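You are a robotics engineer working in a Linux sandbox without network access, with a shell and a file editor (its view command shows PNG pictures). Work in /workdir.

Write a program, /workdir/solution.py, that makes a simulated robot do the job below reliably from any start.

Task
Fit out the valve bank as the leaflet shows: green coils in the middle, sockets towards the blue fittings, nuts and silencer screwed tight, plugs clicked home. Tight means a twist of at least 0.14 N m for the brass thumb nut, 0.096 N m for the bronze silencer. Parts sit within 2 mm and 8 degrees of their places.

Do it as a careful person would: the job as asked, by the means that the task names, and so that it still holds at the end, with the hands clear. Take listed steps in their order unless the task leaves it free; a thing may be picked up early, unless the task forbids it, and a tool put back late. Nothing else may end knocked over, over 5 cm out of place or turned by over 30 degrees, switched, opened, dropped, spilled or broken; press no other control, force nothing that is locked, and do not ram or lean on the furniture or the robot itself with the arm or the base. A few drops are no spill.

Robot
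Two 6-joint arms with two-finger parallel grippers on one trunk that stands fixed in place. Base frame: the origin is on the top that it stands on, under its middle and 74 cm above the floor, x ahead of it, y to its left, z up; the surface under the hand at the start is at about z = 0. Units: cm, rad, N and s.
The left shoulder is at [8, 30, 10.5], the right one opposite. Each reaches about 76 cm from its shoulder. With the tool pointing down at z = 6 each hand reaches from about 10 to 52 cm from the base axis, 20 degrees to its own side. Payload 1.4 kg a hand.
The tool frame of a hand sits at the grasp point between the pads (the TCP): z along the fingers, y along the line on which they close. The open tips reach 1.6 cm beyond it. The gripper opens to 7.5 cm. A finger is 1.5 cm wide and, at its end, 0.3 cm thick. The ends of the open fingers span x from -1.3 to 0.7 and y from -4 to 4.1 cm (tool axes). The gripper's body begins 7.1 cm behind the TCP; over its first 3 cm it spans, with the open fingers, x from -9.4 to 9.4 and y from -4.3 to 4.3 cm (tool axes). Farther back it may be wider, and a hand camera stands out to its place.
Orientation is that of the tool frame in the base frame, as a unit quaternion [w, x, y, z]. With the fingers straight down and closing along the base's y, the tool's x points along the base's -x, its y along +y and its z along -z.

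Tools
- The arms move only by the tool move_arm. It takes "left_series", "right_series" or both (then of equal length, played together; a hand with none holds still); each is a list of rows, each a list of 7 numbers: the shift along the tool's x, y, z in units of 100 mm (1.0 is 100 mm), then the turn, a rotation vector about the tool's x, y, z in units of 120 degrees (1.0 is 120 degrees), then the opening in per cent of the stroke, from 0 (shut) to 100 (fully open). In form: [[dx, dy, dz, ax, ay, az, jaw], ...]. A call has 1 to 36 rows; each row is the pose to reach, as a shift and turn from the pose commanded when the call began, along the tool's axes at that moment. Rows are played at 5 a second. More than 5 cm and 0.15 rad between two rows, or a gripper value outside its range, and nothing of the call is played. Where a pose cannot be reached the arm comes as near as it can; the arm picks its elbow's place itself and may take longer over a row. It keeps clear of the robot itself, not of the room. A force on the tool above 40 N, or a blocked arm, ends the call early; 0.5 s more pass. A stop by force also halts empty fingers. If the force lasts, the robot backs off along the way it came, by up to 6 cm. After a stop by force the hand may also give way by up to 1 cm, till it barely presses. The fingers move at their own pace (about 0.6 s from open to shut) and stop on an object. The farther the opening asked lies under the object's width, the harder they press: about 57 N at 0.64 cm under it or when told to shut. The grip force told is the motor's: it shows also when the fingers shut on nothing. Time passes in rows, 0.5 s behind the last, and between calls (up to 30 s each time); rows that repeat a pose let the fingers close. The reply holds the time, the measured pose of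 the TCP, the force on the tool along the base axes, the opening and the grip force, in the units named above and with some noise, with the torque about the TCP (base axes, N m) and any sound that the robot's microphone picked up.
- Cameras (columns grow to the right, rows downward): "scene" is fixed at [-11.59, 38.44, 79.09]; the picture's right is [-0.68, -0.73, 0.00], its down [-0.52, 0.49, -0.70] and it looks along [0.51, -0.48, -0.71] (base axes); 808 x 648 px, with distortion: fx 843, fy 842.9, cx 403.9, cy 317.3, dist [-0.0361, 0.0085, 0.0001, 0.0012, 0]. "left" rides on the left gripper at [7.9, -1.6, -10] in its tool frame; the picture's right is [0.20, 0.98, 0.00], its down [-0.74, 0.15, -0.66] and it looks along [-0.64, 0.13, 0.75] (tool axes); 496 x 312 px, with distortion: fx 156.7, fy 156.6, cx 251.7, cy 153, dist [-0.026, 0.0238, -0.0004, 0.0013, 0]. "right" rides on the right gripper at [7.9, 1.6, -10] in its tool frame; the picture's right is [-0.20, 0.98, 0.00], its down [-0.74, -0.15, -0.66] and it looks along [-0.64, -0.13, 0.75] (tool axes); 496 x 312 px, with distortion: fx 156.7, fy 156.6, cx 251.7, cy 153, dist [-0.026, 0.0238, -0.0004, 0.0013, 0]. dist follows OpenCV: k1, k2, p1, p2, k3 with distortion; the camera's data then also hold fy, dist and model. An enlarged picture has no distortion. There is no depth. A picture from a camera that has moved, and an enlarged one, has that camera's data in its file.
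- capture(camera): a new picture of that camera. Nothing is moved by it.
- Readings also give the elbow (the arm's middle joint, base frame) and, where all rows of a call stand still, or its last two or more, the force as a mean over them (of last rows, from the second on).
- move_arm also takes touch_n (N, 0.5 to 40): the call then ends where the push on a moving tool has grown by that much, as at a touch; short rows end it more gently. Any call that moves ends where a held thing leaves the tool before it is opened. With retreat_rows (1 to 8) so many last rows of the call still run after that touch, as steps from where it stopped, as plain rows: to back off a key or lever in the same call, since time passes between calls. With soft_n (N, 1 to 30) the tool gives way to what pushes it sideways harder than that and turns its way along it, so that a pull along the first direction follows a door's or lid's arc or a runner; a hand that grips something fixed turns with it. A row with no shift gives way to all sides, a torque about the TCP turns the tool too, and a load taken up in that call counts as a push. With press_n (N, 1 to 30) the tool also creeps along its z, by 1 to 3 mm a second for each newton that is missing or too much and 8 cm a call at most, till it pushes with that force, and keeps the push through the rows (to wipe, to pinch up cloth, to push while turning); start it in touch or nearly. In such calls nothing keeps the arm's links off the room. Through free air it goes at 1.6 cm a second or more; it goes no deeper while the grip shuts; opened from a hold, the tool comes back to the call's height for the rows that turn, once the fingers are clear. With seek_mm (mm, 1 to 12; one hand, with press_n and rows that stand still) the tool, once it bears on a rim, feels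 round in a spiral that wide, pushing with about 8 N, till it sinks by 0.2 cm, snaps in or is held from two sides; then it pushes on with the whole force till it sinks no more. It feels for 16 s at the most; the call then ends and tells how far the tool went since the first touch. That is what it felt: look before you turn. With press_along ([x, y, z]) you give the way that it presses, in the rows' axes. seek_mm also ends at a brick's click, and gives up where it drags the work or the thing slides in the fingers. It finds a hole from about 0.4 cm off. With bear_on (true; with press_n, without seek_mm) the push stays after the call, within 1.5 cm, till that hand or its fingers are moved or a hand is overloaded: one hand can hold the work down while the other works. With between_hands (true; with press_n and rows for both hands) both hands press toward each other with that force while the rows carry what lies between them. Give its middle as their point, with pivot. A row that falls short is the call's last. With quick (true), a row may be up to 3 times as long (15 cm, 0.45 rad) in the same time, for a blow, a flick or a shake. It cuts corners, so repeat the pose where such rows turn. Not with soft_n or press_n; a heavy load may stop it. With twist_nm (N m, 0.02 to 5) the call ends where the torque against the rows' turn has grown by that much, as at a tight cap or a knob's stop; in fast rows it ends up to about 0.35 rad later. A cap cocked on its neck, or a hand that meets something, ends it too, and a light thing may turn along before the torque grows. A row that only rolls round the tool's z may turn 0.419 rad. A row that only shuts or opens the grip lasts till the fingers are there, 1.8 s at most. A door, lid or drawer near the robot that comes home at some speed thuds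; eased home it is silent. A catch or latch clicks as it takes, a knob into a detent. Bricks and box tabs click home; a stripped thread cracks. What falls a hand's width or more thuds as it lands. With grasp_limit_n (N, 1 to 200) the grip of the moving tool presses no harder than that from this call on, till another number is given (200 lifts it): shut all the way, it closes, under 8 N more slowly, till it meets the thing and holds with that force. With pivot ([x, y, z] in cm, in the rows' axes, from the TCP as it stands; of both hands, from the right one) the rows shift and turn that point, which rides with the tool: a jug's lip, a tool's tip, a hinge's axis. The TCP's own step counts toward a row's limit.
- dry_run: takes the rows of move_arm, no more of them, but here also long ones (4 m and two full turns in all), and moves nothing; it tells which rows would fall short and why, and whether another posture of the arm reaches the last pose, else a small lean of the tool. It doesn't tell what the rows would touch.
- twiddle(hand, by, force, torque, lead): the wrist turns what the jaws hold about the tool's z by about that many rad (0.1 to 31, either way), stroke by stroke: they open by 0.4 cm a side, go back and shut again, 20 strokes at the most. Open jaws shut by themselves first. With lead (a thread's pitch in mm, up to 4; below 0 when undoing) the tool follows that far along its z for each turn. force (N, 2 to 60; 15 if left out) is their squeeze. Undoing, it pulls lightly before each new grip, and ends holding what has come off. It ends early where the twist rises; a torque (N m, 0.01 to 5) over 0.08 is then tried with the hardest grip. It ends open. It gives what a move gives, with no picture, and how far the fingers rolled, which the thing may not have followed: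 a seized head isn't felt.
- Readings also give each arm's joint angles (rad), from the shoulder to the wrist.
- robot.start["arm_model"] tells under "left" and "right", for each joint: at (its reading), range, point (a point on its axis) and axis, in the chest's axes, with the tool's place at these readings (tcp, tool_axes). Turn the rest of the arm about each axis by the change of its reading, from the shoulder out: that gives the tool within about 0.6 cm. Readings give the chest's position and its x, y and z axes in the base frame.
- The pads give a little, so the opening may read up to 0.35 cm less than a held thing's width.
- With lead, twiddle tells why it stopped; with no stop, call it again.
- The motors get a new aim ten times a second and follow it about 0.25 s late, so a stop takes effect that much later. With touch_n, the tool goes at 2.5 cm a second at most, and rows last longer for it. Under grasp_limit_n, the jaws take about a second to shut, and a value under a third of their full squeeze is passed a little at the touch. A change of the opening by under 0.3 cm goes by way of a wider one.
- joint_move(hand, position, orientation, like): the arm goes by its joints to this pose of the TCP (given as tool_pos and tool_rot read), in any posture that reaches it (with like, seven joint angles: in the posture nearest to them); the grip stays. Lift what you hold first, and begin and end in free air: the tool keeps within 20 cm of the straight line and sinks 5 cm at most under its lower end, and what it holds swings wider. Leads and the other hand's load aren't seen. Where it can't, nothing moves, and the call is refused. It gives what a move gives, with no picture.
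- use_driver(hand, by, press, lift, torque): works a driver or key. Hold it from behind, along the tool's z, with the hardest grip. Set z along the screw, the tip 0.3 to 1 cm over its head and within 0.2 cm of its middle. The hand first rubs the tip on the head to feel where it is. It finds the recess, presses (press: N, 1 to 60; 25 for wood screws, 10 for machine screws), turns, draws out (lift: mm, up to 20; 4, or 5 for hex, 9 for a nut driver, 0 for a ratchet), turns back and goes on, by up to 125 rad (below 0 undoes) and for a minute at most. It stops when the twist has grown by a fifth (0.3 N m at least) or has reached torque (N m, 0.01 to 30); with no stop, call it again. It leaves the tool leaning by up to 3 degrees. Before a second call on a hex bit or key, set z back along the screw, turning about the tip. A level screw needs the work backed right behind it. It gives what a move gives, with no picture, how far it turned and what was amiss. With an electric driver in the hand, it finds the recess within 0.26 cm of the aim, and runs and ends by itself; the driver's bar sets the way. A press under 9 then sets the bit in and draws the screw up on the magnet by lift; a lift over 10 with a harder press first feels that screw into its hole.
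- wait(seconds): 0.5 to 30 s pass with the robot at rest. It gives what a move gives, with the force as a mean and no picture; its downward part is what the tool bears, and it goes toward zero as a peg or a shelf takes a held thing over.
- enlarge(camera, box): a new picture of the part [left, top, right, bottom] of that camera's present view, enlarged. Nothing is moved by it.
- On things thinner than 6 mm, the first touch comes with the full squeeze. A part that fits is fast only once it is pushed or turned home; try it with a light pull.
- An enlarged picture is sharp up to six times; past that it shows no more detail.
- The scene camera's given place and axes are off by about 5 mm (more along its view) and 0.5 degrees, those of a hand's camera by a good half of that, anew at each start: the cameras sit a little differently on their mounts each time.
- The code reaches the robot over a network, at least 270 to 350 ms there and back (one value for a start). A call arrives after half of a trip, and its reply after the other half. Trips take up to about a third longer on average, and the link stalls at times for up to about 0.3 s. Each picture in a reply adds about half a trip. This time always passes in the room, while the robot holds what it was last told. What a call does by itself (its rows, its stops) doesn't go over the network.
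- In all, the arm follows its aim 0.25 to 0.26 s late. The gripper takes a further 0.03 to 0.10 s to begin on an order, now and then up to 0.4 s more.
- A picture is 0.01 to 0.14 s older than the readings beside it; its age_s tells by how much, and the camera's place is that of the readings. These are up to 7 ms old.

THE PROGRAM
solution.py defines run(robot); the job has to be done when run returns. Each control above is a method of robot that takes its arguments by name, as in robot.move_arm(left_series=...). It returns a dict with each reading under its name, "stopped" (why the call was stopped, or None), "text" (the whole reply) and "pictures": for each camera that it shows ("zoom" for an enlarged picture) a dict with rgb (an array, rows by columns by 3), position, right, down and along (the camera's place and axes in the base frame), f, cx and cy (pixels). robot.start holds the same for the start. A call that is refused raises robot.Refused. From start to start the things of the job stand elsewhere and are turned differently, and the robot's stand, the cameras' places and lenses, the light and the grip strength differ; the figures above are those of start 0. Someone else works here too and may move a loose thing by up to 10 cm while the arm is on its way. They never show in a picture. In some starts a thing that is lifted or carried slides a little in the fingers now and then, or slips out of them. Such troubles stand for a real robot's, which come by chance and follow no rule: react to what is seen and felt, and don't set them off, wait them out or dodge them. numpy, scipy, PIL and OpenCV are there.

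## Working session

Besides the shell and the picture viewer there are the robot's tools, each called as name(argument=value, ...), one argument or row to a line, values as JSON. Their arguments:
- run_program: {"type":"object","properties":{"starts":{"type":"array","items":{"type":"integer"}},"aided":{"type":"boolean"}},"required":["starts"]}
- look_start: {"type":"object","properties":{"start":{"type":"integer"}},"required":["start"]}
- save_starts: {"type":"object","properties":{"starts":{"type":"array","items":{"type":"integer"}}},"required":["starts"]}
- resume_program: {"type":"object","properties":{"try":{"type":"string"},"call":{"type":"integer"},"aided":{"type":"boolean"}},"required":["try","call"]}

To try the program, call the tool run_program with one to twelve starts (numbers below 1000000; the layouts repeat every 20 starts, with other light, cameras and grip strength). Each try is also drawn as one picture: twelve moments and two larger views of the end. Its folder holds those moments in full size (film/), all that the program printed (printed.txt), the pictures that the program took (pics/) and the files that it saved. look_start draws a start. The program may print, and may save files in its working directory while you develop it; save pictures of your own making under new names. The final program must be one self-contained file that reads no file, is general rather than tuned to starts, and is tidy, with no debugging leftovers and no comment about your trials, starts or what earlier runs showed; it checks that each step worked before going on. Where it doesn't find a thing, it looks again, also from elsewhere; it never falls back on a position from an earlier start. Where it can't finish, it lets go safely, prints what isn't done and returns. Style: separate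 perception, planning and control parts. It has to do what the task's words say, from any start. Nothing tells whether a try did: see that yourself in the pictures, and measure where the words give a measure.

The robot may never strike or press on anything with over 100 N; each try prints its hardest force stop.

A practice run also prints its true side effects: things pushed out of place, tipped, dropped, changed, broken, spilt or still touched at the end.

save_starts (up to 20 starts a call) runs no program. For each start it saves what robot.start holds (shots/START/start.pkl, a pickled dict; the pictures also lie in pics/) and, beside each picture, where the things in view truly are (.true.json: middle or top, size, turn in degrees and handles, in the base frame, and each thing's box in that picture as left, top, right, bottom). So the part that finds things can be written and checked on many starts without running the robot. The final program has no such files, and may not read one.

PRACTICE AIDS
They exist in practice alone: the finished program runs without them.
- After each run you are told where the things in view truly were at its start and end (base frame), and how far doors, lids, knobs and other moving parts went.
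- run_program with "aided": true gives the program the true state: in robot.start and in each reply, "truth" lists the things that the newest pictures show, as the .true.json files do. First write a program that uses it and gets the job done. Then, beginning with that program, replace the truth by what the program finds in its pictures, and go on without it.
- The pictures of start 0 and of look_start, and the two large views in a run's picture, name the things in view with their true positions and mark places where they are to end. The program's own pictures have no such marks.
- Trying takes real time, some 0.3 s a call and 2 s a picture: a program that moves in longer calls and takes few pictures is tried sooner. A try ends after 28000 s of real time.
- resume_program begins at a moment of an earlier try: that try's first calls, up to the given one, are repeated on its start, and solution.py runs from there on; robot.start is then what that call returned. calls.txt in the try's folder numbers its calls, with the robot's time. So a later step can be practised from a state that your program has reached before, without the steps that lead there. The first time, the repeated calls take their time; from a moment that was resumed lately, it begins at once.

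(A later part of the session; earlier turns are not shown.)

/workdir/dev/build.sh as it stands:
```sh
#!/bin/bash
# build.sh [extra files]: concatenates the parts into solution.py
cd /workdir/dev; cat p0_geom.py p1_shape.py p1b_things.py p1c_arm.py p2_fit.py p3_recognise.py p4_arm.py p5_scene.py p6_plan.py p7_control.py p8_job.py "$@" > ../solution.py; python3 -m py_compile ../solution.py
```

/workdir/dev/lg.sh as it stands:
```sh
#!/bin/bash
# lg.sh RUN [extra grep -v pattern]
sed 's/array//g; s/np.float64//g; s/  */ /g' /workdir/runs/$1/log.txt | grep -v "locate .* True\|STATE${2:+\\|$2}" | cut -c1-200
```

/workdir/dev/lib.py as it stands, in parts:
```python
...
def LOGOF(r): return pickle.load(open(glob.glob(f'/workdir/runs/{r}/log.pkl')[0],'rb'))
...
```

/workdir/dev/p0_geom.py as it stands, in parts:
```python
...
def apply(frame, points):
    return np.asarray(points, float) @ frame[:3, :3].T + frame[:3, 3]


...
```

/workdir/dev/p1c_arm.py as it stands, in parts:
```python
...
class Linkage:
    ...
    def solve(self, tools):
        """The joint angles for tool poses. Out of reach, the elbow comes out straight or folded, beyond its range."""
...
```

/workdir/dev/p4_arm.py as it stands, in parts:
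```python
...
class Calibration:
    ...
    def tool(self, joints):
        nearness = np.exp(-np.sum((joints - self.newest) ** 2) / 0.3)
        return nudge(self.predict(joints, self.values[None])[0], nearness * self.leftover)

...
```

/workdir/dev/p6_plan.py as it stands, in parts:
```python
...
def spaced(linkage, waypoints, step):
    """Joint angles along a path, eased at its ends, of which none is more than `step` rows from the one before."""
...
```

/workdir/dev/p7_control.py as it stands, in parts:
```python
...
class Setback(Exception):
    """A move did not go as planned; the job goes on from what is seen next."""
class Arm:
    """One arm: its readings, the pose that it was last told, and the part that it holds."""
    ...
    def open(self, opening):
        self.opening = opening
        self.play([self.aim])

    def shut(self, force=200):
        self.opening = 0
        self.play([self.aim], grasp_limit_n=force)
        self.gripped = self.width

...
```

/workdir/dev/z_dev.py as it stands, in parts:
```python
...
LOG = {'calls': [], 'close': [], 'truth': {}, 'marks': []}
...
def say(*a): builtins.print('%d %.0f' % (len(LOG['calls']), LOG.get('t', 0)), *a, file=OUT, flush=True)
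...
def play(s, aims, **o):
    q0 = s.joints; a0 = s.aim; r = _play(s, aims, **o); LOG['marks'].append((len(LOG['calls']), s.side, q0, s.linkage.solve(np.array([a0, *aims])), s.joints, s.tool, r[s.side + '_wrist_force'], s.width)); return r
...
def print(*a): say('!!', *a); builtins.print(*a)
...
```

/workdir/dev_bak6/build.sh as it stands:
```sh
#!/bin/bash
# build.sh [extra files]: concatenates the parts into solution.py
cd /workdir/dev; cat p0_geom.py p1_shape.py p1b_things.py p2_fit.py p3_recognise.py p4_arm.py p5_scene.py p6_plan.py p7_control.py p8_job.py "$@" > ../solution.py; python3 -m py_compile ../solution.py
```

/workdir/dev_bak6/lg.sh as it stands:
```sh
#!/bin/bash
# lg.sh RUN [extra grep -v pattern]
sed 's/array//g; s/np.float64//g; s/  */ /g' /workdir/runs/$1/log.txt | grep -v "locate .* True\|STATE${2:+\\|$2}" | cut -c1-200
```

View /workdir/runs/029_start55/film.png

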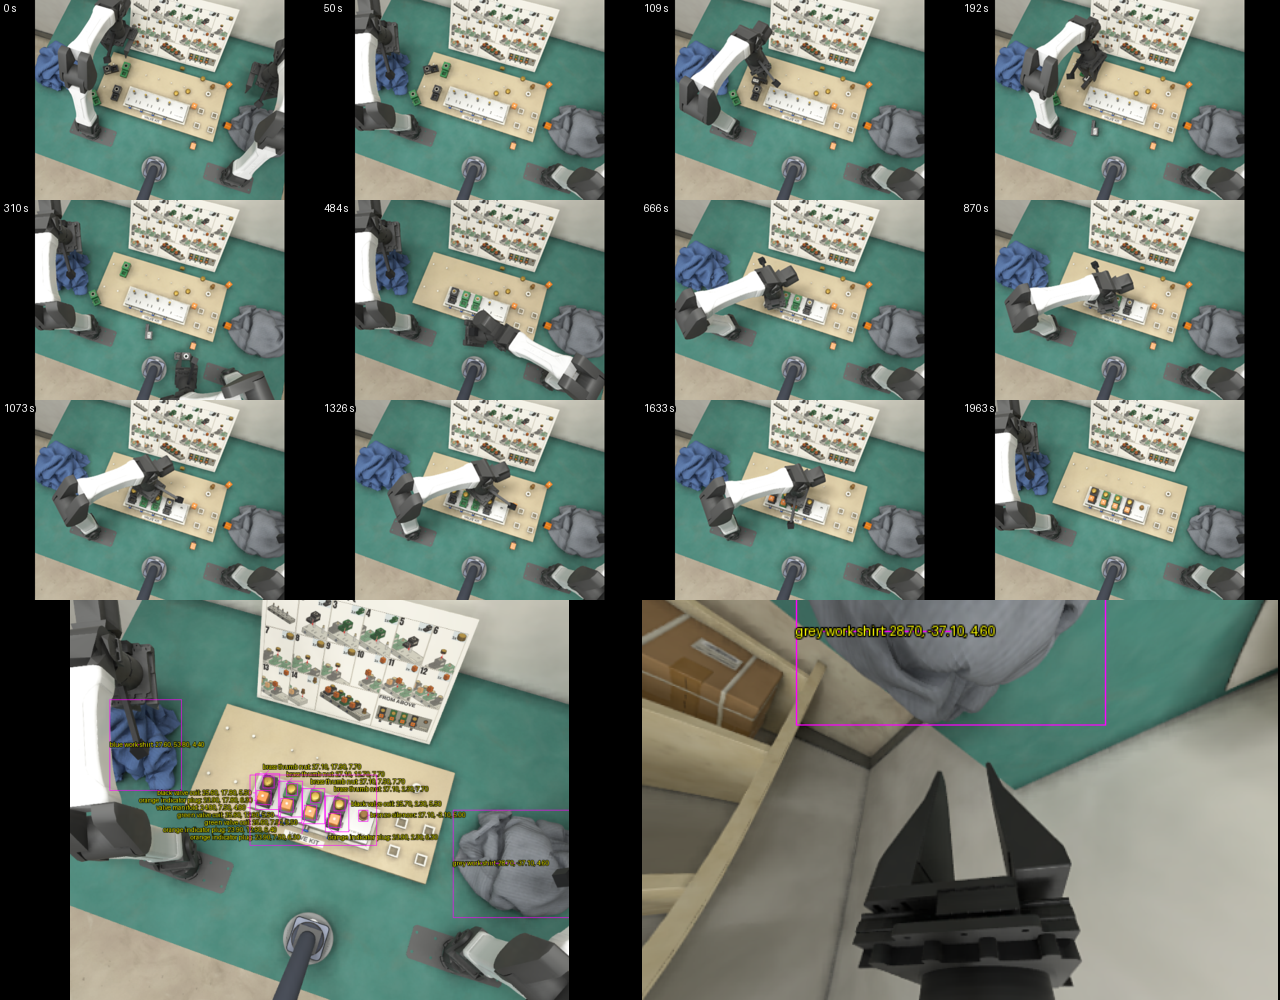

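```bash
cd /workdir/runs; grep -c "left the tool" */log.txt */printed.txt 2>/dev/null | grep -v ":0"; grep -il "crack" */log.txt; grep -h "left the tool" */log.txt | grep move_arm | cut -c1-140; cd ../dev; cat > s5.py <<'E'
from lib import *
for r in sorted(glob.glob('/workdir/runs/029*')):
    L=LOGOF(os.path.basename(r)); out=[]; C=L['calls']
    for i,(n,k,rep) in enumerate(C):
        if k.get('twist_nm') in (.24,.17) and rep['stopped'] and C[i-1][1].get('grasp_limit_n')==200 and C[i+1][0]=='joint_move':
            h='left' if 'left_series' in k else 'right'; out.append('%.2f'%(rep[h+'_ft_torque'][2]-C[i-1][2][h+'_ft_torque'][2]))
    print(r[-7:],out)
print(rep['text'] if 0 else [c[2]['stopped'] for c in C if c[1].get('twist_nm')==.17][-1])
E
python3 s5.py; ./lg.sh 029_start41 | grep -B12 "DONE nut 2" | cut -c1-220
```

```text
022_start8/log.txt:1
029_start54/log.txt:4
029_start55/log.txt:4
029_start54/printed.txt:2
029_start55/printed.txt:2
367 679   > move_arm {} | stopped in row 1 (left hand): the held thing left the tool | 
54 89   > move_arm {} | stopped in row 7 (left hand): the held thing left the tool | 
96 156   > move_arm {} | stopped in row 8 (left hand): the held thing left the tool | 
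56 108   > move_arm {} | stopped in row 14 (left hand): the held thing left the tool | 
71 135   > move_arm {} | stopped in row 9 (left hand): the held thing left the tool | 
start41 ['0.05', '-0.07', '-0.06', '0.05', '0.03']
start42 ['-0.08', '-0.07', '0.05', '-0.06', '-0.03']
start44 ['-0.01', '-0.08', '-0.05', '-0.07', '0.05']
start46 ['0.00', '-0.01', '-0.12', '-0.03', '-0.01']
start47 ['-0.04', '-0.22', '0.00', '0.04', '-0.05']
start51 ['-0.05', '-0.02', '-0.04', '-0.10', '0.04']
start54 ['0.04', '-0.15', '-0.04', '0.01', '-0.06']
start55 ['0.10', '-0.06', '-0.03', '0.08', '0.09']
start58 ['0.01', '-0.11', '-0.06', '-0.05', '-0.07']
stopped in row 5 (right hand): the torque grew by the amount asked; the commanded pose is now the measured one
297 575 stroke -1.4 2.6 False w 2.11 off [-0.05 -0.02 -0.02] (([1.7, 5.2, 8.2]), 0, 85.0)
302 589 stroke -1.4 2.6 False w 2.09 off [-0.05 -0.08 -0.07] (([1.7, 5.2, 8.1]), 0, -143.0)
307 603 stroke -1.4 2.6 False w 2.04 off [-0.05 -0.06 -0.06] (([1.7, 5.2, 8. ]), 0, -15.0)
312 618 stroke -1.4 2.6 False w 2.08 off [ 0. -0.02 -0.12] (([1.7, 5.2, 7.9]), 0, 116.0)
317 631 stroke -1.4 2.6 False w 2.09 off [-0.08 -0.01 -0.16] (([1.7, 5.2, 7.9]), 0, -113.0)
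322 645 stroke -1.4 2.6 False w 2.04 off [ 0.03 -0.02 -0.12] (([1.7, 5.2, 7.8]), 0, 17.0)
327 659 stroke -1.4 2.6 False w 2.06 off [ 0.02 -0.04 -0.07] (([1.7, 5.2, 7.7]), 0, 148.0)
331 667 > move_arm {'quick': True, 'twist_nm': 0.144} | stopped in row 3 (left hand): the torque grew by the amount asked | 
333 670 stroke -1.4 2.6 True w 2.07 off [ 0.06 0.13 -0.07] (([1.7, 5.2, 7.7]), 0, 133.0)
337 677 > move_arm {'quick': True, 'twist_nm': 0.24} | stopped in row 6 (left hand): the torque grew by the amount asked | 
339 680 stroke 0.2 1.1 True w 2.05 off [0.14 0. 0.18] (([1.7, 5.2, 7.7]), 0, 124.0)
343 682 SeatCloseup 47 nut 2 [1.71 5.21 7.73] tilt 0 [0.85 0.76] ('moved', ([-0.01, 0.01, 0.07]), ([-0.13, -0.12, 0.03]))
343 682 # DONE nut 2 (([1.7, 5.2, 7.7]), 0, 124.0)
```

```bash
cd /workdir/dev; cat > y_drop.py <<'E'

# ---- development only: lets held parts fall on purpose, to practise the recovery
import random
DROPS = {'black coil': 3, 'green coil': 3}
LAST = 4
_follow = Arm.follow
def follow(s, waypoints, pace=1.0, shake=0.0):
    rng = LOG.setdefault('rng', random.Random(float(s.read[0, 3])))
    if s.held and pace == 1.0 and DROPS.get(s.held.kind.name, 0) > 0 and rng.random() < .65:
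        aims = s.linkage.tool(spaced(s.linkage, [s.linkage.solve(s.aim), *waypoints], pace))[:36]
        k = rng.randrange(min(3, len(aims) - 1), len(aims)); DROPS[s.held.kind.name] -= 1
        s.play(aims[:k + 1]); say('!! DROP', s.held.kind.name, k, len(aims), apply(s.tool, s.held.middle))
        s.open(min(s.width + 1.5, 7.5)); s.shut()
        raise Setback('dropped')
    return _follow(s, waypoints, pace, shake)
Arm.follow = follow
STEPS = STEPS[:LAST]
E
./build.sh z_dev.py y_drop.py
```

```text
(no output)
```

run_program(
  starts=[60,62,63,65,68,69,70,72,73,76],
  aided=true,
)

```text
start 60: the program ran to its end; ended at 908 s after 475 calls; force stops 0; side effects: none; picture: runs/030_start60/film.png
truly, at the start (base frame, cm): black valve coil middle [29.9, 11.0, 3.0], turned -90.0 degrees; green valve coil middle [29.9, 17.5, 3.0], turned -90.0 degrees; green valve coil middle [39.8, 11.2, 3.0], turned 15.0 degrees; black valve coil middle [41.4, 17.5, 3.0], turned -90.0 degrees; brass thumb nut middle [37.6, -10.0, 2.2], turned 94.0 degrees; brass thumb nut middle [20.0, -23.8, 0.7], turned 127.0 degrees; brass thumb nut middle [37.5, -22.4, 2.2], turned 103.0 degrees; brass thumb nut middle [41.6, -33.3, 2.2], turned 53.0 degrees; orange indicator plug middle [30.2, -26.5, 3.2], turned 116.0 degrees; orange indicator plug middle [48.5, -17.7, 3.2], turned 26.0 degrees; orange indicator plug middle [51.6, -26.3, 1.1], turned -30.0 degrees; orange indicator plug middle [19.2, -30.2, 1.7], turned 159.0 degrees; bronze silencer middle [23.4, -28.0, 3.3], turned 152.0 degrees; blue work shirt middle [32.6, 38.8, 4.4], its own corners (two of the hem, then the upper outer ends) [[23.3, 38.0, 0.3], [33.6, 40.5, 0.2], [24.5, 26.4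, 1.2], [25.8, 44.7, 0.1]], the middle of its top edge [43.4, 35.6, 0.5], 12% lying open; grey work shirt middle [33.8, -52.1, 4.6], its own corners (two of the hem, then the upper outer ends) [[43.3, -56.3, 0.2], [40.4, -54.5, 0.2], [43.5, -48.2, 3.1], [43.3, -49.4, 0.4]], the middle of its top edge [28.0, -49.9, 8.0], 12% lying open; valve board middle [35.9, -7.5, 1.4], turned -90.0 degrees
truly, at the end (base frame, cm): black valve coil middle [30.6, 2.9, 5.5], turned -90.0 degrees; green valve coil middle [30.6, -2.3, 5.5], turned -90.0 degrees; green valve coil middle [30.6, -7.5, 5.5], turned -91.0 degrees; black valve coil middle [30.6, -12.7, 5.5], turned -90.0 degrees; brass thumb nut middle [37.6, -10.0, 2.2], turned 94.0 degrees; brass thumb nut middle [20.0, -23.8, 0.7], turned 127.0 degrees; brass thumb nut middle [37.5, -22.4, 2.2], turned 103.0 degrees; brass thumb nut middle [41.6, -33.3, 2.2], turned 53.0 degrees; orange indicator plug middle [30.2, -26.5, 3.2], turned 116.0 degrees; orange indicator plug middle [48.5, -17.7, 3.2], turned 26.0 degrees; orange indicator plug middle [51.6, -26.3, 1.1], turned -30.0 degrees; orange indicator plug middle [19.2, -30.2, 1.7], turned 159.0 degrees; bronze silencer middle [23.4, -28.0, 3.3], turned 152.0 degrees; blue work shirt middle [32.6, 38.8, 4.4], its own corners (two of the hem, then the upper outer ends) [[23.3, 38.0, 0.3], [33.6, 40.5, 0.2], [24.5, 26.4, 1.2], [25.8, 44.7, 0.1]], the middle of its top edge [43.4, 35.6, 0.5], 12% lying open; grey work shirt middle [33.8, -52.1, 4.6], its own corners (two of the hem, then the upper outer ends) [[43.3, -56.3, 0.2], [40.4, -54.5, 0.2], [43.5, -48.2, 3.1], [43.3, -49.4, 0.4]], the middle of its top edge [28.0, -49.9, 8.0], 12% lying open; valve manifold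 middle [29.7, -7.5, 4.8], turned -90.0 degrees
coil 1: dropped
coil 1: dropped
coil 1: dropped
coil 2: dropped
coil 2: dropped
coil 2: dropped
coil 3: the left arm did not get there: it fell short
coil 3: the left arm did not get there: it fell short
coil 3: the green coil has moved in the fingers
coil 4: the black coil has moved in the fingers
The valve bank is fitted out.

start 62: the program ran to its end; ended at 820 s after 406 calls; force stops 0; side effects: none; picture: runs/030_start62/film.png
truly, at the start (base frame, cm): black valve coil middle [24.9, 16.0, 3.0], turned -90.0 degrees; green valve coil middle [16.0, 24.2, 1.5], turned -2.0 degrees; green valve coil middle [40.6, 15.9, 3.0], turned 149.0 degrees; black valve coil middle [43.4, 28.6, 1.5], turned 71.0 degrees; brass thumb nut middle [39.6, -16.6, 2.2], turned -141.0 degrees; brass thumb nut middle [32.6, 22.2, 2.2], turned 140.0 degrees; brass thumb nut middle [41.3, -9.6, 2.2], turned 148.0 degrees; brass thumb nut middle [35.4, 4.5, 2.2], turned 117.0 degrees; orange indicator plug middle [36.1, -27.2, 3.2], turned 121.0 degrees; orange indicator plug middle [18.3, -22.0, 3.2], turned -48.0 degrees; orange indicator plug middle [19.6, -33.8, 1.1], turned -175.0 degrees; orange indicator plug middle [42.8, -28.0, 3.2], turned 170.0 degrees; bronze silencer middle [26.2, -21.0, 3.3], turned -83.0 degrees; blue work shirt middle [27.6, 43.8, 4.4], its own corners (two of the hem, then the upper outer ends) [[18.3, 43.0, 0.3], [28.6, 45.5, 0.2], [19.5, 31.4, 1.2], [20.8, 49.7, 0.1]], the middle of its top edge [38.4, 40.6, 0.5], 12% lying open; grey work shirt middle [28.8, -47.1, 4.6], its own corners (two of the hem, then the upper outer ends) [[38.3, -51.3, 0.2], [35.4, -49.5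, 0.2], [38.5, -43.2, 3.1], [38.3, -44.4, 0.4]], the middle of its top edge [23.0, -44.9, 8.0], 12% lying open; valve leaflet middle [56.8, -6.9, 13.3], turned -89.0 degrees
truly, at the end (base frame, cm): black valve coil middle [25.7, 8.0, 5.5], turned -89.0 degrees; green valve coil middle [27.8, 5.0, 5.5], turned -89.0 degrees; green valve coil middle [12.1, 5.9, 1.5], turned 150.0 degrees; black valve coil middle [43.4, 28.6, 1.5], turned 71.0 degrees; brass thumb nut middle [39.6, -16.6, 2.2], turned -141.0 degrees; brass thumb nut middle [32.6, 22.2, 2.2], turned 140.0 degrees; brass thumb nut middle [41.3, -9.6, 2.2], turned 148.0 degrees; brass thumb nut middle [35.4, 4.5, 2.2], turned 117.0 degrees; orange indicator plug middle [36.1, -27.2, 3.2], turned 121.0 degrees; orange indicator plug middle [18.3, -21.9, 3.2], turned -48.0 degrees; orange indicator plug middle [19.6, -33.8, 1.1], turned -175.0 degrees; orange indicator plug middle [42.8, -28.0, 3.2], turned 170.0 degrees; bronze silencer middle [26.2, -20.9, 3.3], turned -83.0 degrees; blue work shirt middle [27.6, 43.8, 4.4], its own corners (two of the hem, then the upper outer ends) [[18.3, 43.0, 0.3], [28.6, 45.5, 0.2], [19.5, 31.4, 1.2], [20.8, 49.7, 0.1]], the middle of its top edge [38.4, 40.6, 0.5], 12% lying open; grey work shirt middle [28.8, -47.1, 4.6], its own corners (two of the hem, then the upper outer ends) [[38.3, -51.3, 0.2], [35.4, -49.5, 0.2], [38.5, -43.2, 3.1], [38.3, -44.4, 0.4]], the middle of its top edge [23.0, -44.9, 8.0], 12% lying open; valve manifold middle [24.8, -2.4, 4.8], turned -90.0 degrees
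coil 1: dropped
coil 2: dropped
coil 2: the green coil is not in the hand as it should be
coil 2: dropped
coil 2: dropped
coil 2: the right arm did not get there: it fell short
coil 2: the left arm did not get there: it fell short
coil 2: the right arm did not get there: it fell short
coil 2: the right arm did not get there: it fell short
coil 2: the right arm did not get there: it fell short
coil 2: the left arm did not get there: it fell short
coil 2: the left arm did not get there: it fell short
coil 2: the left arm did not get there: it fell short
coil 2: the green coil does not go into its seat
Not done: coil 2, coil 3, coil 4.

start 63: the program ran to its end; ended at 406 s after 263 calls; force stops 0; side effects: none; picture: runs/030_start63/film.png
truly, at the start (base frame, cm): black valve coil middle [29.9, 21.0, 3.0], turned -90.0 degrees; green valve coil middle [25.4, 29.2, 3.0], turned 144.0 degrees; green valve coil middle [41.4, 21.0, 3.0], turned -90.0 degrees; black valve coil middle [41.4, 27.5, 3.0], turned -90.0 degrees; brass thumb nut middle [43.0, 4.2, 2.2], turned -132.0 degrees; brass thumb nut middle [50.2, -17.2, 0.7], turned 110.0 degrees; brass thumb nut middle [38.7, -22.9, 2.2], turned -115.0 degrees; brass thumb nut middle [40.8, 12.7, 2.2], turned -71.0 degrees; orange indicator plug middle [47.6, -5.8, 3.2], turned -168.0 degrees; orange indicator plug middle [24.1, -27.7, 1.7], turned 6.0 degrees; orange indicator plug middle [47.5, -28.9, 1.1], turned 6.0 degrees; orange indicator plug middle [30.8, -23.3, 3.2], turned -170.0 degrees; bronze silencer middle [20.0, -14.1, 1.8], turned -5.0 degrees; grey work shirt middle [33.8, -42.1, 4.6], its own corners (two of the hem, then the upper outer ends) [[43.3, -46.3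, 0.2], [40.4, -44.5, 0.2], [43.5, -38.2, 3.1], [43.3, -39.4, 0.4]], the middle of its top edge [28.0, -39.9, 8.0], 12% lying open; blue work shirt middle [32.6, 48.8, 4.4], its own corners (two of the hem, then the upper outer ends) [[23.3, 48.0, 0.3], [33.6, 50.5, 0.2], [24.5, 36.4, 1.2], [25.8, 54.7, 0.1]], the middle of its top edge [43.4, 45.6, 0.5], 12% lying open; valve leaflet middle [62.2, 15.0, 13.3], turned -89.0 degrees
truly, at the end (base frame, cm): black valve coil middle [30.6, 12.9, 5.5], turned -90.0 degrees; green valve coil middle [30.6, 2.5, 5.5], turned -90.0 degrees; green valve coil middle [30.6, 7.7, 5.5], turned -90.0 degrees; black valve coil middle [42.3, 3.0, 3.0], turned -73.0 degrees; brass thumb nut middle [43.3, 4.3, 2.2], turned -133.0 degrees; brass thumb nut middle [50.2, -17.2, 0.7], turned 110.0 degrees; brass thumb nut middle [38.7, -22.9, 2.2], turned -115.0 degrees; brass thumb nut middle [40.8, 12.7, 2.2], turned -71.0 degrees; orange indicator plug middle [47.6, -5.8, 3.2], turned -168.0 degrees; orange indicator plug middle [24.1, -27.7, 1.7], turned 6.0 degrees; orange indicator plug middle [47.5, -28.9, 1.1], turned 6.0 degrees; orange indicator plug middle [30.8, -23.3, 3.2], turned -170.0 degrees; grey work shirt middle [33.8, -42.1, 4.6], its own corners (two of the hem, then the upper outer ends) [[43.3, -46.3, 0.2], [40.4, -44.5, 0.2], [43.5, -38.2, 3.1], [43.3, -39.4, 0.4]], the middle of its top edge [28.0, -39.9, 8.0], 12% lying open; blue work shirt middle [32.6, 48.8, 4.4], its own corners (two of the hem, then the upper outer ends) [[23.3, 48.0, 0.3], [33.6, 50.5, 0.2], [24.5, 36.4, 1.2], [25.8, 54.7, 0.1]], the middle of its top edge [43.4, 45.6, 0.5], 12% lying open; valve leaflet middle [62.2, 15.0, 13.3], turned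 -89.0 degrees; valve manifold middle [29.7, 2.5, 4.8], turned -90.0 degrees
coil 2: dropped
coil 2: dropped
coil 2: dropped
coil 4: dropped
coil 4: no black coil is found that a hand can take
coil 4: no black coil is found that a hand can take
coil 4: no black coil is found that a hand can take
coil 4: no black coil is found that a hand can take
coil 4: no black coil is found that a hand can take
coil 4: no black coil is found that a hand can take
coil 4: no black coil is found that a hand can take
coil 4: no black coil is found that a hand can take
coil 4: no black coil is found that a hand can take
coil 4: no black coil is found that a hand can take
coil 4: no black coil is found that a hand can take
coil 4: no black coil is found that a hand can take
Not done: coil 4.

start 65: the program ran to its end; ended at 658 s after 332 calls; force stops 0; side effects: none; picture: runs/030_start65/film.png
truly, at the start (base frame, cm): black valve coil middle [28.0, 29.6, 3.0], turned 102.0 degrees; green valve coil middle [27.5, 37.5, 3.0], turned -170.0 degrees; green valve coil middle [45.4, 25.0, 3.0], turned -65.0 degrees; black valve coil middle [47.4, 37.6, 3.0], turned 178.0 degrees; brass thumb nut middle [38.4, 24.2, 2.2], turned 95.0 degrees; brass thumb nut middle [39.9, -4.6, 2.2], turned -75.0 degrees; brass thumb nut middle [18.2, -5.1, 0.7], turned 25.0 degrees; brass thumb nut middle [39.6, 7.1, 2.2], turned 113.0 degrees; orange indicator plug middle [37.1, -17.8, 1.1], turned -131.0 degrees; orange indicator plug middle [21.4, -14.5, 1.7], turned 22.0 degrees; orange indicator plug middle [44.3, -8.7, 3.2], turned 42.0 degrees; orange indicator plug middle [39.6, -11.2, 3.2], turned -164.0 degrees; bronze silencer middle [25.9, -16.2, 1.8],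 turned -74.0 degrees; grey work shirt middle [33.8, -32.1, 4.6], its own corners (two of the hem, then the upper outer ends) [[43.3, -36.3, 0.2], [40.4, -34.5, 0.2], [43.5, -28.2, 3.1], [43.3, -29.4, 0.4]], the middle of its top edge [27.9, -29.9, 7.9], 12% lying open; valve board middle [35.9, 12.5, 1.4], turned -90.0 degrees; valve manifold middle [29.7, 12.5, 4.8], turned -90.0 degrees
truly, at the end (base frame, cm): black valve coil middle [30.6, 7.3, 5.5], turned -90.0 degrees; green valve coil middle [30.6, 17.7, 5.5], turned -90.0 degrees; green valve coil middle [30.7, 12.5, 5.5], turned -90.0 degrees; black valve coil middle [30.6, 22.9, 5.5], turned -89.0 degrees; brass thumb nut middle [38.4, 24.2, 2.2], turned 95.0 degrees; brass thumb nut middle [39.9, -4.6, 2.2], turned -75.0 degrees; brass thumb nut middle [18.2, -5.1, 0.7], turned 25.0 degrees; brass thumb nut middle [39.6, 7.1, 2.2], turned 113.0 degrees; orange indicator plug middle [37.1, -17.8, 1.1], turned -131.0 degrees; orange indicator plug middle [21.4, -14.5, 1.7], turned 22.0 degrees; orange indicator plug middle [44.3, -8.7, 3.2], turned 42.0 degrees; orange indicator plug middle [39.6, -11.2, 3.2], turned -164.0 degrees; bronze silencer middle [25.9, -16.2, 1.8], turned -74.0 degrees; grey work shirt middle [33.8, -32.1, 4.6], its own corners (two of the hem, then the upper outer ends) [[43.3, -36.3, 0.2], [40.4, -34.5, 0.2], [43.5, -28.2, 3.0], [43.3, -29.4, 0.4]], the middle of its top edge [27.9, -29.9, 7.9], 12% lying open; blue work shirt middle [32.6, 58.8, 4.4], its own corners (two of the hem, then the upper outer ends) [[23.3, 58.0, 0.3], [33.6, 60.5, 0.2], [24.5, 46.4, 1.2], [25.8, 64.7, 0.1]], the middle of its top edge [43.4, 55.6, 0.5], 12% lying open; valve manifold middle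 [29.8, 12.5, 4.8], turned -90.0 degrees
coil 1: dropped
coil 4: dropped
coil 4: the black coil looks different each time
coil 4: the black coil is not where it was
coil 4: no hand can take the black coil
coil 4: no black coil is found that a hand can take
coil 4: dropped
The valve bank is fitted out.

start 68: the program ran to its end; ended at 484 s after 283 calls; force stops 0; side effects: none; picture: runs/030_start68/film.png
truly, at the start (base frame, cm): black valve coil middle [29.9, 21.0, 3.0], turned -90.0 degrees; green valve coil middle [29.9, 27.5, 3.0], turned -90.0 degrees; green valve coil middle [41.4, 21.0, 3.0], turned -90.0 degrees; black valve coil middle [41.4, 27.5, 3.0], turned -90.0 degrees; brass thumb nut middle [51.2, -21.2, 0.7], turned -174.0 degrees; brass thumb nut middle [38.7, -5.2, 2.2], turned -79.0 degrees; brass thumb nut middle [38.2, 9.8, 2.2], turned -1.0 degrees; brass thumb nut middle [46.9, -16.3, 2.2], turned -101.0 degrees; orange indicator plug middle [40.3, -24.4, 3.2], turned -136.0 degrees; orange indicator plug middle [38.1, -19.8, 3.2], turned -105.0 degrees; orange indicator plug middle [23.3, -16.9, 3.2], turned 7.0 degrees; orange indicator plug middle [48.3, -6.3, 3.2], turned -158.0 degrees; bronze silencer middle [45.4, -24.0, 3.3], turned -87.0 degrees; grey work shirt middle [33.8, -42.1, 4.6], its own corners (two of the hem, then the upper outer ends) [[43.3, -46.3, 0.2], [40.4, -44.5, 0.2], [43.5, -38.2, 3.1], [43.3, -39.4, 0.4]], the middle of its top edge [28.0, -39.9, 8.0], 12% lying open; blue work shirt middle [32.6, 48.8, 4.4], its own corners (two of the hem, then the upper outer ends) [[23.3, 48.0, 0.3], [33.6, 50.5, 0.2], [24.5, 36.4, 1.2], [25.8, 54.7, 0.1]], the middle of its top edge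 [43.4, 45.6, 0.5], 12% lying open; valve board middle [35.9, 2.5, 1.4], turned -90.0 degrees
truly, at the end (base frame, cm): black valve coil middle [30.6, 12.9, 5.5], turned -91.0 degrees; green valve coil middle [30.6, 7.7, 5.5], turned -89.0 degrees; green valve coil middle [30.6, 2.5, 5.5], turned -91.0 degrees; black valve coil middle [44.4, 0.0, 3.0], turned -100.0 degrees; brass thumb nut middle [51.2, -21.2, 0.7], turned -174.0 degrees; brass thumb nut middle [38.7, -5.2, 2.2], turned -79.0 degrees; brass thumb nut middle [38.2, 9.8, 2.2], turned -1.0 degrees; brass thumb nut middle [46.9, -16.3, 2.2], turned -101.0 degrees; orange indicator plug middle [40.3, -24.4, 3.2], turned -136.0 degrees; orange indicator plug middle [38.1, -19.8, 3.2], turned -105.0 degrees; orange indicator plug middle [23.3, -16.9, 3.2], turned 7.0 degrees; orange indicator plug middle [48.3, -6.3, 3.2], turned -158.0 degrees; bronze silencer middle [45.4, -24.0, 3.3], turned -87.0 degrees; grey work shirt middle [33.8, -42.1, 4.6], its own corners (two of the hem, then the upper outer ends) [[43.3, -46.3, 0.2], [40.4, -44.5, 0.2], [43.5, -38.2, 3.1], [43.3, -39.4, 0.4]], the middle of its top edge [28.0, -39.9, 8.0], 12% lying open; blue work shirt middle [32.6, 48.8, 4.4], its own corners (two of the hem, then the upper outer ends) [[23.3, 48.0, 0.3], [33.6, 50.5, 0.2], [24.5, 36.4, 1.2], [25.8, 54.7, 0.1]], the middle of its top edge [43.4, 45.6, 0.5], 12% lying open; valve manifold middle [29.7, 2.5, 4.8], turned -90.0 degrees
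coil 3: dropped
coil 3: dropped
coil 3: dropped
coil 4: dropped
coil 4: no black coil is found that a hand can take
coil 4: the black coil is not in the hand as it should be
coil 4: no black coil is found that a hand can take
coil 4: no black coil is found that a hand can take
coil 4: no black coil is found that a hand can take
coil 4: no black coil is found that a hand can take
coil 4: no black coil is found that a hand can take
coil 4: no hand can take the black coil
coil 4: no black coil is found that a hand can take
coil 4: no hand can take the black coil
coil 4: no black coil is found that a hand can take
coil 4: no black coil is found that a hand can take
Not done: coil 4.

start 69: the program ran to its end; ended at 577 s after 317 calls; force stops 0; side effects: none; picture: runs/030_start69/film.png
truly, at the start (base frame, cm): black valve coil middle [23.0, 19.5, 3.0], turned -109.0 degrees; green valve coil middle [24.9, 27.5, 3.0], turned -90.0 degrees; green valve coil middle [36.4, 21.0, 3.0], turned -90.0 degrees; black valve coil middle [44.1, 24.9, 3.0], turned 24.0 degrees; brass thumb nut middle [44.5, 31.7, 0.7], turned -81.0 degrees; brass thumb nut middle [37.0, -12.1, 2.2], turned 123.0 degrees; brass thumb nut middle [36.3, 6.5, 2.2], turned 71.0 degrees; brass thumb nut middle [38.6, 0.6, 2.2], turned 93.0 degrees; orange indicator plug middle [32.9, -7.6, 3.2], turned -19.0 degrees; orange indicator plug middle [13.2, -22.5, 1.7], turned -142.0 degrees; orange indicator plug middle [18.6, -15.9, 3.2], turned -89.0 degrees; orange indicator plug middle [32.0, 9.8, 3.2], turned -71.0 degrees; bronze silencer middle [39.9, -20.2, 3.3], turned -136.0 degrees; grey work shirt middle [28.8, -42.1, 4.6], its own corners (two of the hem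, then the upper outer ends) [[38.3, -46.3, 0.2], [35.4, -44.5, 0.2], [38.5, -38.2, 3.1], [38.3, -39.4, 0.4]], the middle of its top edge [23.0, -39.9, 8.0], 12% lying open; blue work shirt middle [27.6, 48.8, 4.4], its own corners (two of the hem, then the upper outer ends) [[18.3, 48.0, 0.3], [28.6, 50.5, 0.2], [19.5, 36.4, 1.2], [20.8, 54.7, 0.1]], the middle of its top edge [38.4, 45.6, 0.5], 12% lying open; valve board middle [30.9, 2.5, 1.4], turned -90.0 degrees
truly, at the end (base frame, cm): black valve coil middle [25.6, -2.7, 5.5], turned -90.0 degrees; green valve coil middle [25.6, 2.5, 5.5], turned -90.0 degrees; green valve coil middle [25.6, 7.7, 5.5], turned -90.0 degrees; black valve coil middle [25.6, 12.9, 5.5], turned -91.0 degrees; brass thumb nut middle [44.5, 31.7, 0.7], turned -81.0 degrees; brass thumb nut middle [37.0, -12.1, 2.2], turned 122.0 degrees; brass thumb nut middle [36.3, 6.5, 2.2], turned 71.0 degrees; brass thumb nut middle [38.6, 0.6, 2.2], turned 93.0 degrees; orange indicator plug middle [32.9, -7.6, 3.2], turned -19.0 degrees; orange indicator plug middle [13.2, -22.5, 1.7], turned -142.0 degrees; orange indicator plug middle [18.6, -15.9, 3.2], turned -89.0 degrees; orange indicator plug middle [32.0, 9.8, 3.2], turned -72.0 degrees; bronze silencer middle [39.9, -20.2, 3.3], turned -136.0 degrees; grey work shirt middle [28.8, -42.1, 4.6], its own corners (two of the hem, then the upper outer ends) [[38.3, -46.3, 0.2], [35.4, -44.5, 0.2], [38.5, -38.2, 3.1], [38.3, -39.4, 0.4]], the middle of its top edge [23.0, -39.9, 8.0], 12% lying open; blue work shirt middle [27.6, 48.8, 4.4], its own corners (two of the hem, then the upper outer ends) [[18.3, 48.0, 0.3], [28.6, 50.5, 0.2], [19.5, 36.4, 1.2], [20.8, 54.7, 0.1]], the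 middle of its top edge [38.4, 45.6, 0.5], 12% lying open; valve manifold middle [24.7, 2.5, 4.8], turned -90.0 degrees
coil 1: dropped
coil 1: dropped
coil 1: dropped
coil 2: dropped
coil 3: dropped
coil 4: the black coil is not where it was
The valve bank is fitted out.

start 70: the program ran to its end; ended at 409 s after 232 calls; force stops 0; side effects: none; picture: runs/030_start70/film.png
truly, at the start (base frame, cm): black valve coil middle [29.9, 11.0, 3.0], turned -90.0 degrees; green valve coil middle [26.1, 17.5, 3.0], turned 104.0 degrees; green valve coil middle [45.0, 11.3, 3.0], turned -173.0 degrees; black valve coil middle [41.4, 17.5, 3.0], turned -90.0 degrees; brass thumb nut middle [52.0, 17.2, 0.7], turned 162.0 degrees; brass thumb nut middle [31.0, -24.8, 2.2], turned 168.0 degrees; brass thumb nut middle [37.3, -3.0, 2.2], turned 145.0 degrees; brass thumb nut middle [37.9, -25.0, 2.2], turned 9.0 degrees; orange indicator plug middle [41.7, -15.4, 3.2], turned -24.0 degrees; orange indicator plug middle [22.1, -38.6, 1.1], turned -34.0 degrees; orange indicator plug middle [44.6, -33.9, 3.2], turned -73.0 degrees; orange indicator plug middle [33.4, -39.2, 1.3], turned 97.0 degrees; bronze silencer middle [48.7, -26.8, 3.3], turned -30.0 degrees; blue work shirt middle [32.5, 38.8, 4.4], its own corners (two of the hem, then the upper outer ends) [[23.3, 38.0, 0.3], [33.6, 40.5, 0.2], [24.5, 26.4, 1.2], [25.8, 44.7, 0.1]], the middle of its top edge [43.4, 35.6, 0.5], 12% lying open; valve board middle [35.9, -7.5, 1.4], turned -90.0 degrees; grey work shirt middle [33.8, -52.1, 4.6], its own corners (two of the hem, then the upper outer ends) [[43.3, -56.3, 0.2], [40.4, -54.5, 0.2], [43.5, -48.1, 3.1], [43.3, -49.5, 0.4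]], the middle of its top edge [28.0, -49.9, 8.0], 12% lying open
truly, at the end (base frame, cm): black valve coil middle [30.6, 2.9, 5.5], turned -90.0 degrees; green valve coil middle [30.6, -7.5, 5.5], turned -90.0 degrees; green valve coil middle [30.6, -2.3, 5.5], turned -91.0 degrees; black valve coil middle [30.6, -12.7, 5.5], turned -91.0 degrees; brass thumb nut middle [52.0, 17.2, 0.7], turned 162.0 degrees; brass thumb nut middle [31.0, -24.8, 2.2], turned 168.0 degrees; brass thumb nut middle [37.3, -3.0, 2.2], turned 145.0 degrees; brass thumb nut middle [37.9, -25.0, 2.2], turned 9.0 degrees; orange indicator plug middle [41.7, -15.4, 3.2], turned -24.0 degrees; orange indicator plug middle [22.1, -38.6, 1.1], turned -34.0 degrees; orange indicator plug middle [44.6, -33.9, 3.2], turned -73.0 degrees; orange indicator plug middle [33.4, -39.2, 1.3], turned 97.0 degrees; bronze silencer middle [48.7, -26.8, 3.3], turned -30.0 degrees; blue work shirt middle [32.6, 38.8, 4.4], its own corners (two of the hem, then the upper outer ends) [[23.3, 38.0, 0.3], [33.6, 40.5, 0.2], [24.6, 26.3, 1.3], [25.8, 44.7, 0.1]], the middle of its top edge [43.4, 35.6, 0.5], 12% lying open; grey work shirt middle [33.8, -52.1, 4.6], its own corners (two of the hem, then the upper outer ends) [[43.3, -56.3, 0.2], [40.4, -54.5, 0.2], [43.5, -48.1, 3.1], [43.3, -49.5, 0.4]], the middle of its top edge [28.0, -49.9, 8.0], 12% lying open; valve manifold middle [29.7, -7.5, 4.8], turned -90.0 degrees
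coil 2: dropped
coil 3: dropped
coil 3: dropped
The valve bank is fitted out.

start 72: the program ran to its end; ended at 2281 s after 1091 calls; force stops 0; side effects: none; picture: runs/030_start72/film.png
truly, at the start (base frame, cm): black valve coil middle [24.9, 16.0, 3.0], turned -90.0 degrees; green valve coil middle [21.4, 23.6, 3.0], turned 92.0 degrees; green valve coil middle [41.9, 13.6, 3.0], turned 173.0 degrees; black valve coil middle [36.4, 22.5, 3.0], turned -90.0 degrees; brass thumb nut middle [43.5, 5.0, 2.2], turned -151.0 degrees; brass thumb nut middle [43.6, -14.6, 2.2], turned -61.0 degrees; brass thumb nut middle [40.9, -5.9, 2.2], turned 44.0 degrees; brass thumb nut middle [33.6, -10.8, 2.2], turned 28.0 degrees; orange indicator plug middle [45.6, -23.9, 1.7], turned -3.0 degrees; orange indicator plug middle [15.2, -19.1, 1.1], turned 1.0 degrees; orange indicator plug middle [16.4, -31.4, 1.7], turned -107.0 degrees; orange indicator plug middle [34.3, -25.7, 3.2], turned 30.0 degrees; bronze silencer middle [33.6, 3.0, 3.3], turned -7.0 degrees; blue work shirt middle [27.6, 43.8, 4.4], its own corners (two of the hem, then the upper outer ends) [[18.3, 43.0, 0.3], [28.6, 45.5, 0.2], [19.5, 31.4, 1.2], [20.8, 49.7, 0.1]], the middle of its top edge [38.4, 40.6, 0.5], 12% lying open; grey work shirt middle [28.8, -47.1, 4.6], its own corners (two of the hem, then the upper outer ends) [[38.3, -51.3, 0.2], [35.4, -49.5, 0.2], [38.5, -43.2, 3.1], [38.3, -44.4, 0.4]], the middle of its top edge [23.0, -44.9, 8.0], 12% lying open; valve board middle [30.9, -2.5, 1.4], turned -90.0 degrees
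truly, at the end (base frame, cm): black valve coil middle [25.7, 8.4, 5.5], turned -89.0 degrees; green valve coil middle [26.9, 5.2, 5.5], turned 30.0 degrees; green valve coil middle [12.1, 6.3, 1.5], turned 150.0 degrees; black valve coil middle [36.5, 22.9, 3.0], turned -90.0 degrees; brass thumb nut middle [43.6, 5.4, 2.2], turned -152.0 degrees; brass thumb nut middle [43.6, -14.2, 2.2], turned -61.0 degrees; brass thumb nut middle [40.9, -5.5, 2.2], turned 44.0 degrees; brass thumb nut middle [33.6, -10.3, 2.2], turned 28.0 degrees; orange indicator plug middle [45.6, -23.9, 1.7], turned -3.0 degrees; orange indicator plug middle [15.2, -19.1, 1.1], turned 1.0 degrees; orange indicator plug middle [16.4, -31.4, 1.7], turned -107.0 degrees; orange indicator plug middle [34.3, -25.2, 3.2], turned 29.0 degrees; bronze silencer middle [33.7, 3.5, 3.3], turned -7.0 degrees; grey work shirt middle [28.8, -47.1, 4.6], its own corners (two of the hem, then the upper outer ends) [[38.3, -51.3, 0.2], [35.4, -49.5, 0.2], [38.5, -43.2, 3.1], [38.3, -44.4, 0.4]], the middle of its top edge [23.0, -44.9, 8.0], 12% lying open; blue work shirt middle [27.6, 43.8, 4.4], its own corners (two of the hem, then the upper outer ends) [[18.3, 43.0, 0.3], [28.6, 45.5, 0.2], [19.5, 31.4, 1.2], [20.8, 49.7, 0.1]], the middle of its top edge [38.4, 40.6, 0.5], 12% lying open; valve manifold middle [24.8, -2.0, 4.8], turned -90.0 degrees
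coil 2: dropped
coil 2: dropped
coil 2: dropped
coil 2: the green coil does not go into its seat
coil 2: the green coil does not go into its seat
coil 2: the green coil does not go into its seat
coil 2: the green coil does not go into its seat
coil 2: the green coil does not go into its seat
coil 2: the green coil does not go into its seat
coil 2: the green coil does not go into its seat
coil 2: the green coil does not go into its seat
coil 2: the green coil does not go into its seat
coil 2: the green coil does not go into its seat
Not done: coil 2, coil 3, coil 4.

start 73: the program ran to its end; ended at 398 s after 215 calls; force stops 0; side effects: none; picture: runs/030_start73/film.png
truly, at the start (base frame, cm): black valve coil middle [24.9, 21.0, 3.0], turned -90.0 degrees; green valve coil middle [24.9, 27.5, 3.0], turned -90.0 degrees; green valve coil middle [36.4, 21.0, 3.0], turned -90.0 degrees; black valve coil middle [34.2, 27.5, 3.0], turned -173.0 degrees; brass thumb nut middle [41.2, 13.8, 2.2], turned 34.0 degrees; brass thumb nut middle [33.4, -1.3, 2.2], turned 57.0 degrees; brass thumb nut middle [40.9, -5.1, 2.2], turned 178.0 degrees; brass thumb nut middle [34.8, -22.9, 2.2], turned 156.0 degrees; orange indicator plug middle [28.7, -19.1, 3.2], turned -121.0 degrees; orange indicator plug middle [39.2, -27.6, 1.1], turned -173.0 degrees; orange indicator plug middle [38.4, -1.4, 3.2], turned -178.0 degrees; bronze silencer middle [36.2, -27.5, 1.8], turned 125.0 degrees; grey work shirt middle [28.8, -42.1, 4.6], its own corners (two of the hem, then the upper outer ends) [[38.3, -46.3, 0.2], [35.4, -44.5, 0.2], [38.5, -38.2, 3.1], [38.3, -39.4, 0.4]], the middle of its top edge [23.0, -39.9, 8.0], 12% lying open; blue work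 shirt middle [27.6, 48.8, 4.4], its own corners (two of the hem, then the upper outer ends) [[18.3, 48.0, 0.3], [28.6, 50.5, 0.2], [19.5, 36.4, 1.2], [20.8, 54.7, 0.1]], the middle of its top edge [38.4, 45.6, 0.5], 12% lying open; valve board middle [30.9, 2.5, 1.4], turned -90.0 degrees; valve manifold middle [24.7, 2.5, 4.8], turned -90.0 degrees
truly, at the end (base frame, cm): black valve coil middle [25.6, 12.9, 5.5], turned -90.0 degrees; green valve coil middle [25.6, 7.7, 5.5], turned -90.0 degrees; green valve coil middle [25.6, 2.5, 5.5], turned -91.0 degrees; black valve coil middle [34.2, 27.5, 3.0], turned -173.0 degrees; brass thumb nut middle [41.2, 13.8, 2.2], turned 34.0 degrees; brass thumb nut middle [33.4, -1.3, 2.2], turned 57.0 degrees; brass thumb nut middle [40.9, -5.1, 2.2], turned 178.0 degrees; brass thumb nut middle [34.8, -22.9, 2.2], turned 156.0 degrees; orange indicator plug middle [22.1, -27.7, 1.7], turned -3.0 degrees; orange indicator plug middle [28.6, -19.2, 3.2], turned -122.0 degrees; orange indicator plug middle [39.2, -27.6, 1.1], turned -173.0 degrees; orange indicator plug middle [38.4, -1.4, 3.2], turned -178.0 degrees; bronze silencer middle [36.2, -27.5, 1.8], turned 125.0 degrees; grey work shirt middle [28.8, -42.1, 4.6], its own corners (two of the hem, then the upper outer ends) [[38.3, -46.3, 0.2], [35.4, -44.5, 0.2], [38.5, -38.2, 3.1], [38.3, -39.4, 0.4]], the middle of its top edge [23.0, -39.9, 8.0], 12% lying open; blue work shirt middle [27.6, 48.8, 4.4], its own corners (two of the hem, then the upper outer ends) [[18.3, 48.0, 0.3], [28.6, 50.5, 0.2], [19.5, 36.4, 1.2], [20.8, 54.7, 0.1]], the middle of its top edge [38.4, 45.6, 0.5], 12% lying open; valve manifold middle [24.7, 2.5, 4.8], turned -90.0 degrees
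coil 1: dropped
coil 4: the left arm did not get there: it fell short
coil 4: the left arm did not get there: it fell short
coil 4: the left arm did not get there: it fell short
coil 4: the left arm did not get there: it fell short
coil 4: the left arm did not get there: it fell short
coil 4: the left arm did not get there: it fell short
coil 4: the left arm did not get there: it fell short
coil 4: the left arm did not get there: it fell short
coil 4: the left arm did not get there: it fell short
coil 4: the left arm did not get there: it fell short
coil 4: the left arm did not get there: it fell short
coil 4: the left arm did not get there: it fell short
coil 4: the left arm did not get there: it fell short
Not done: coil 4.

start 76: the program ran to its end; ended at 554 s after 308 calls; force stops 0; side effects: none; picture: runs/030_start76/film.png
truly, at the start (base frame, cm): black valve coil middle [24.9, 26.0, 3.0], turned -90.0 degrees; green valve coil middle [24.9, 32.5, 3.0], turned -90.0 degrees; green valve coil middle [36.4, 26.0, 3.0], turned -90.0 degrees; black valve coil middle [36.4, 33.9, 3.0], turned 140.0 degrees; brass thumb nut middle [35.0, 3.7, 2.2], turned 70.0 degrees; brass thumb nut middle [45.2, -6.4, 1.2], turned 164.0 degrees; brass thumb nut middle [26.2, -9.4, 2.2], turned 24.0 degrees; brass thumb nut middle [22.6, -22.2, 0.7], turned -166.0 degrees; orange indicator plug middle [41.7, -14.6, 3.2], turned 38.0 degrees; orange indicator plug middle [21.5, -14.5, 3.2], turned -54.0 degrees; orange indicator plug middle [33.2, -2.2, 3.2], turned 92.0 degrees; orange indicator plug middle [38.8, -19.2, 3.2], turned -146.0 degrees; bronze silencer middle [17.6, -21.2, 1.8], turned -97.0 degrees; grey work shirt middle [28.8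, -37.1, 4.6], its own corners (two of the hem, then the upper outer ends) [[38.3, -41.3, 0.2], [35.4, -39.5, 0.2], [38.5, -33.2, 3.1], [38.3, -34.4, 0.4]], the middle of its top edge [23.0, -34.9, 8.0], 12% lying open; valve board middle [30.9, 7.5, 1.4], turned -90.0 degrees; valve manifold middle [24.7, 7.5, 4.8], turned -90.0 degrees
truly, at the end (base frame, cm): black valve coil middle [25.6, 17.9, 5.5], turned -90.0 degrees; green valve coil middle [25.6, 12.7, 5.5], turned -90.0 degrees; green valve coil middle [25.6, 7.5, 5.5], turned -90.0 degrees; black valve coil middle [25.6, 2.3, 5.5], turned -90.0 degrees; brass thumb nut middle [35.0, 3.7, 2.2], turned 70.0 degrees; brass thumb nut middle [45.2, -6.4, 1.2], turned 164.0 degrees; brass thumb nut middle [26.2, -9.4, 2.2], turned 24.0 degrees; brass thumb nut middle [22.6, -22.2, 0.7], turned -166.0 degrees; orange indicator plug middle [41.7, -14.6, 3.2], turned 38.0 degrees; orange indicator plug middle [21.5, -14.5, 3.2], turned -54.0 degrees; orange indicator plug middle [33.2, -2.2, 3.2], turned 92.0 degrees; orange indicator plug middle [38.8, -19.2, 3.2], turned -146.0 degrees; bronze silencer middle [17.6, -21.2, 1.8], turned -97.0 degrees; grey work shirt middle [28.8, -37.1, 4.6], its own corners (two of the hem, then the upper outer ends) [[38.3, -41.3, 0.2], [35.4, -39.5, 0.2], [38.5, -33.2, 3.1], [38.3, -34.4, 0.4]], the middle of its top edge [23.0, -34.9, 8.0], 12% lying open; blue work shirt middle [27.6, 53.8, 4.4], its own corners (two of the hem, then the upper outer ends) [[18.3, 53.0, 0.3], [28.6, 55.5, 0.2], [19.5, 41.3, 1.2], [20.8, 59.7, 0.1]], the middle of its top edge [38.4, 50.6, 0.5], 12% lying open; valve manifold middle [24.7, 7.5, 4.8], turned -90.0 degrees
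coil 1: dropped
coil 1: dropped
coil 2: dropped
coil 2: dropped
coil 2: dropped
coil 3: the left arm did not get there: it fell short
The valve bank is fitted out.
```

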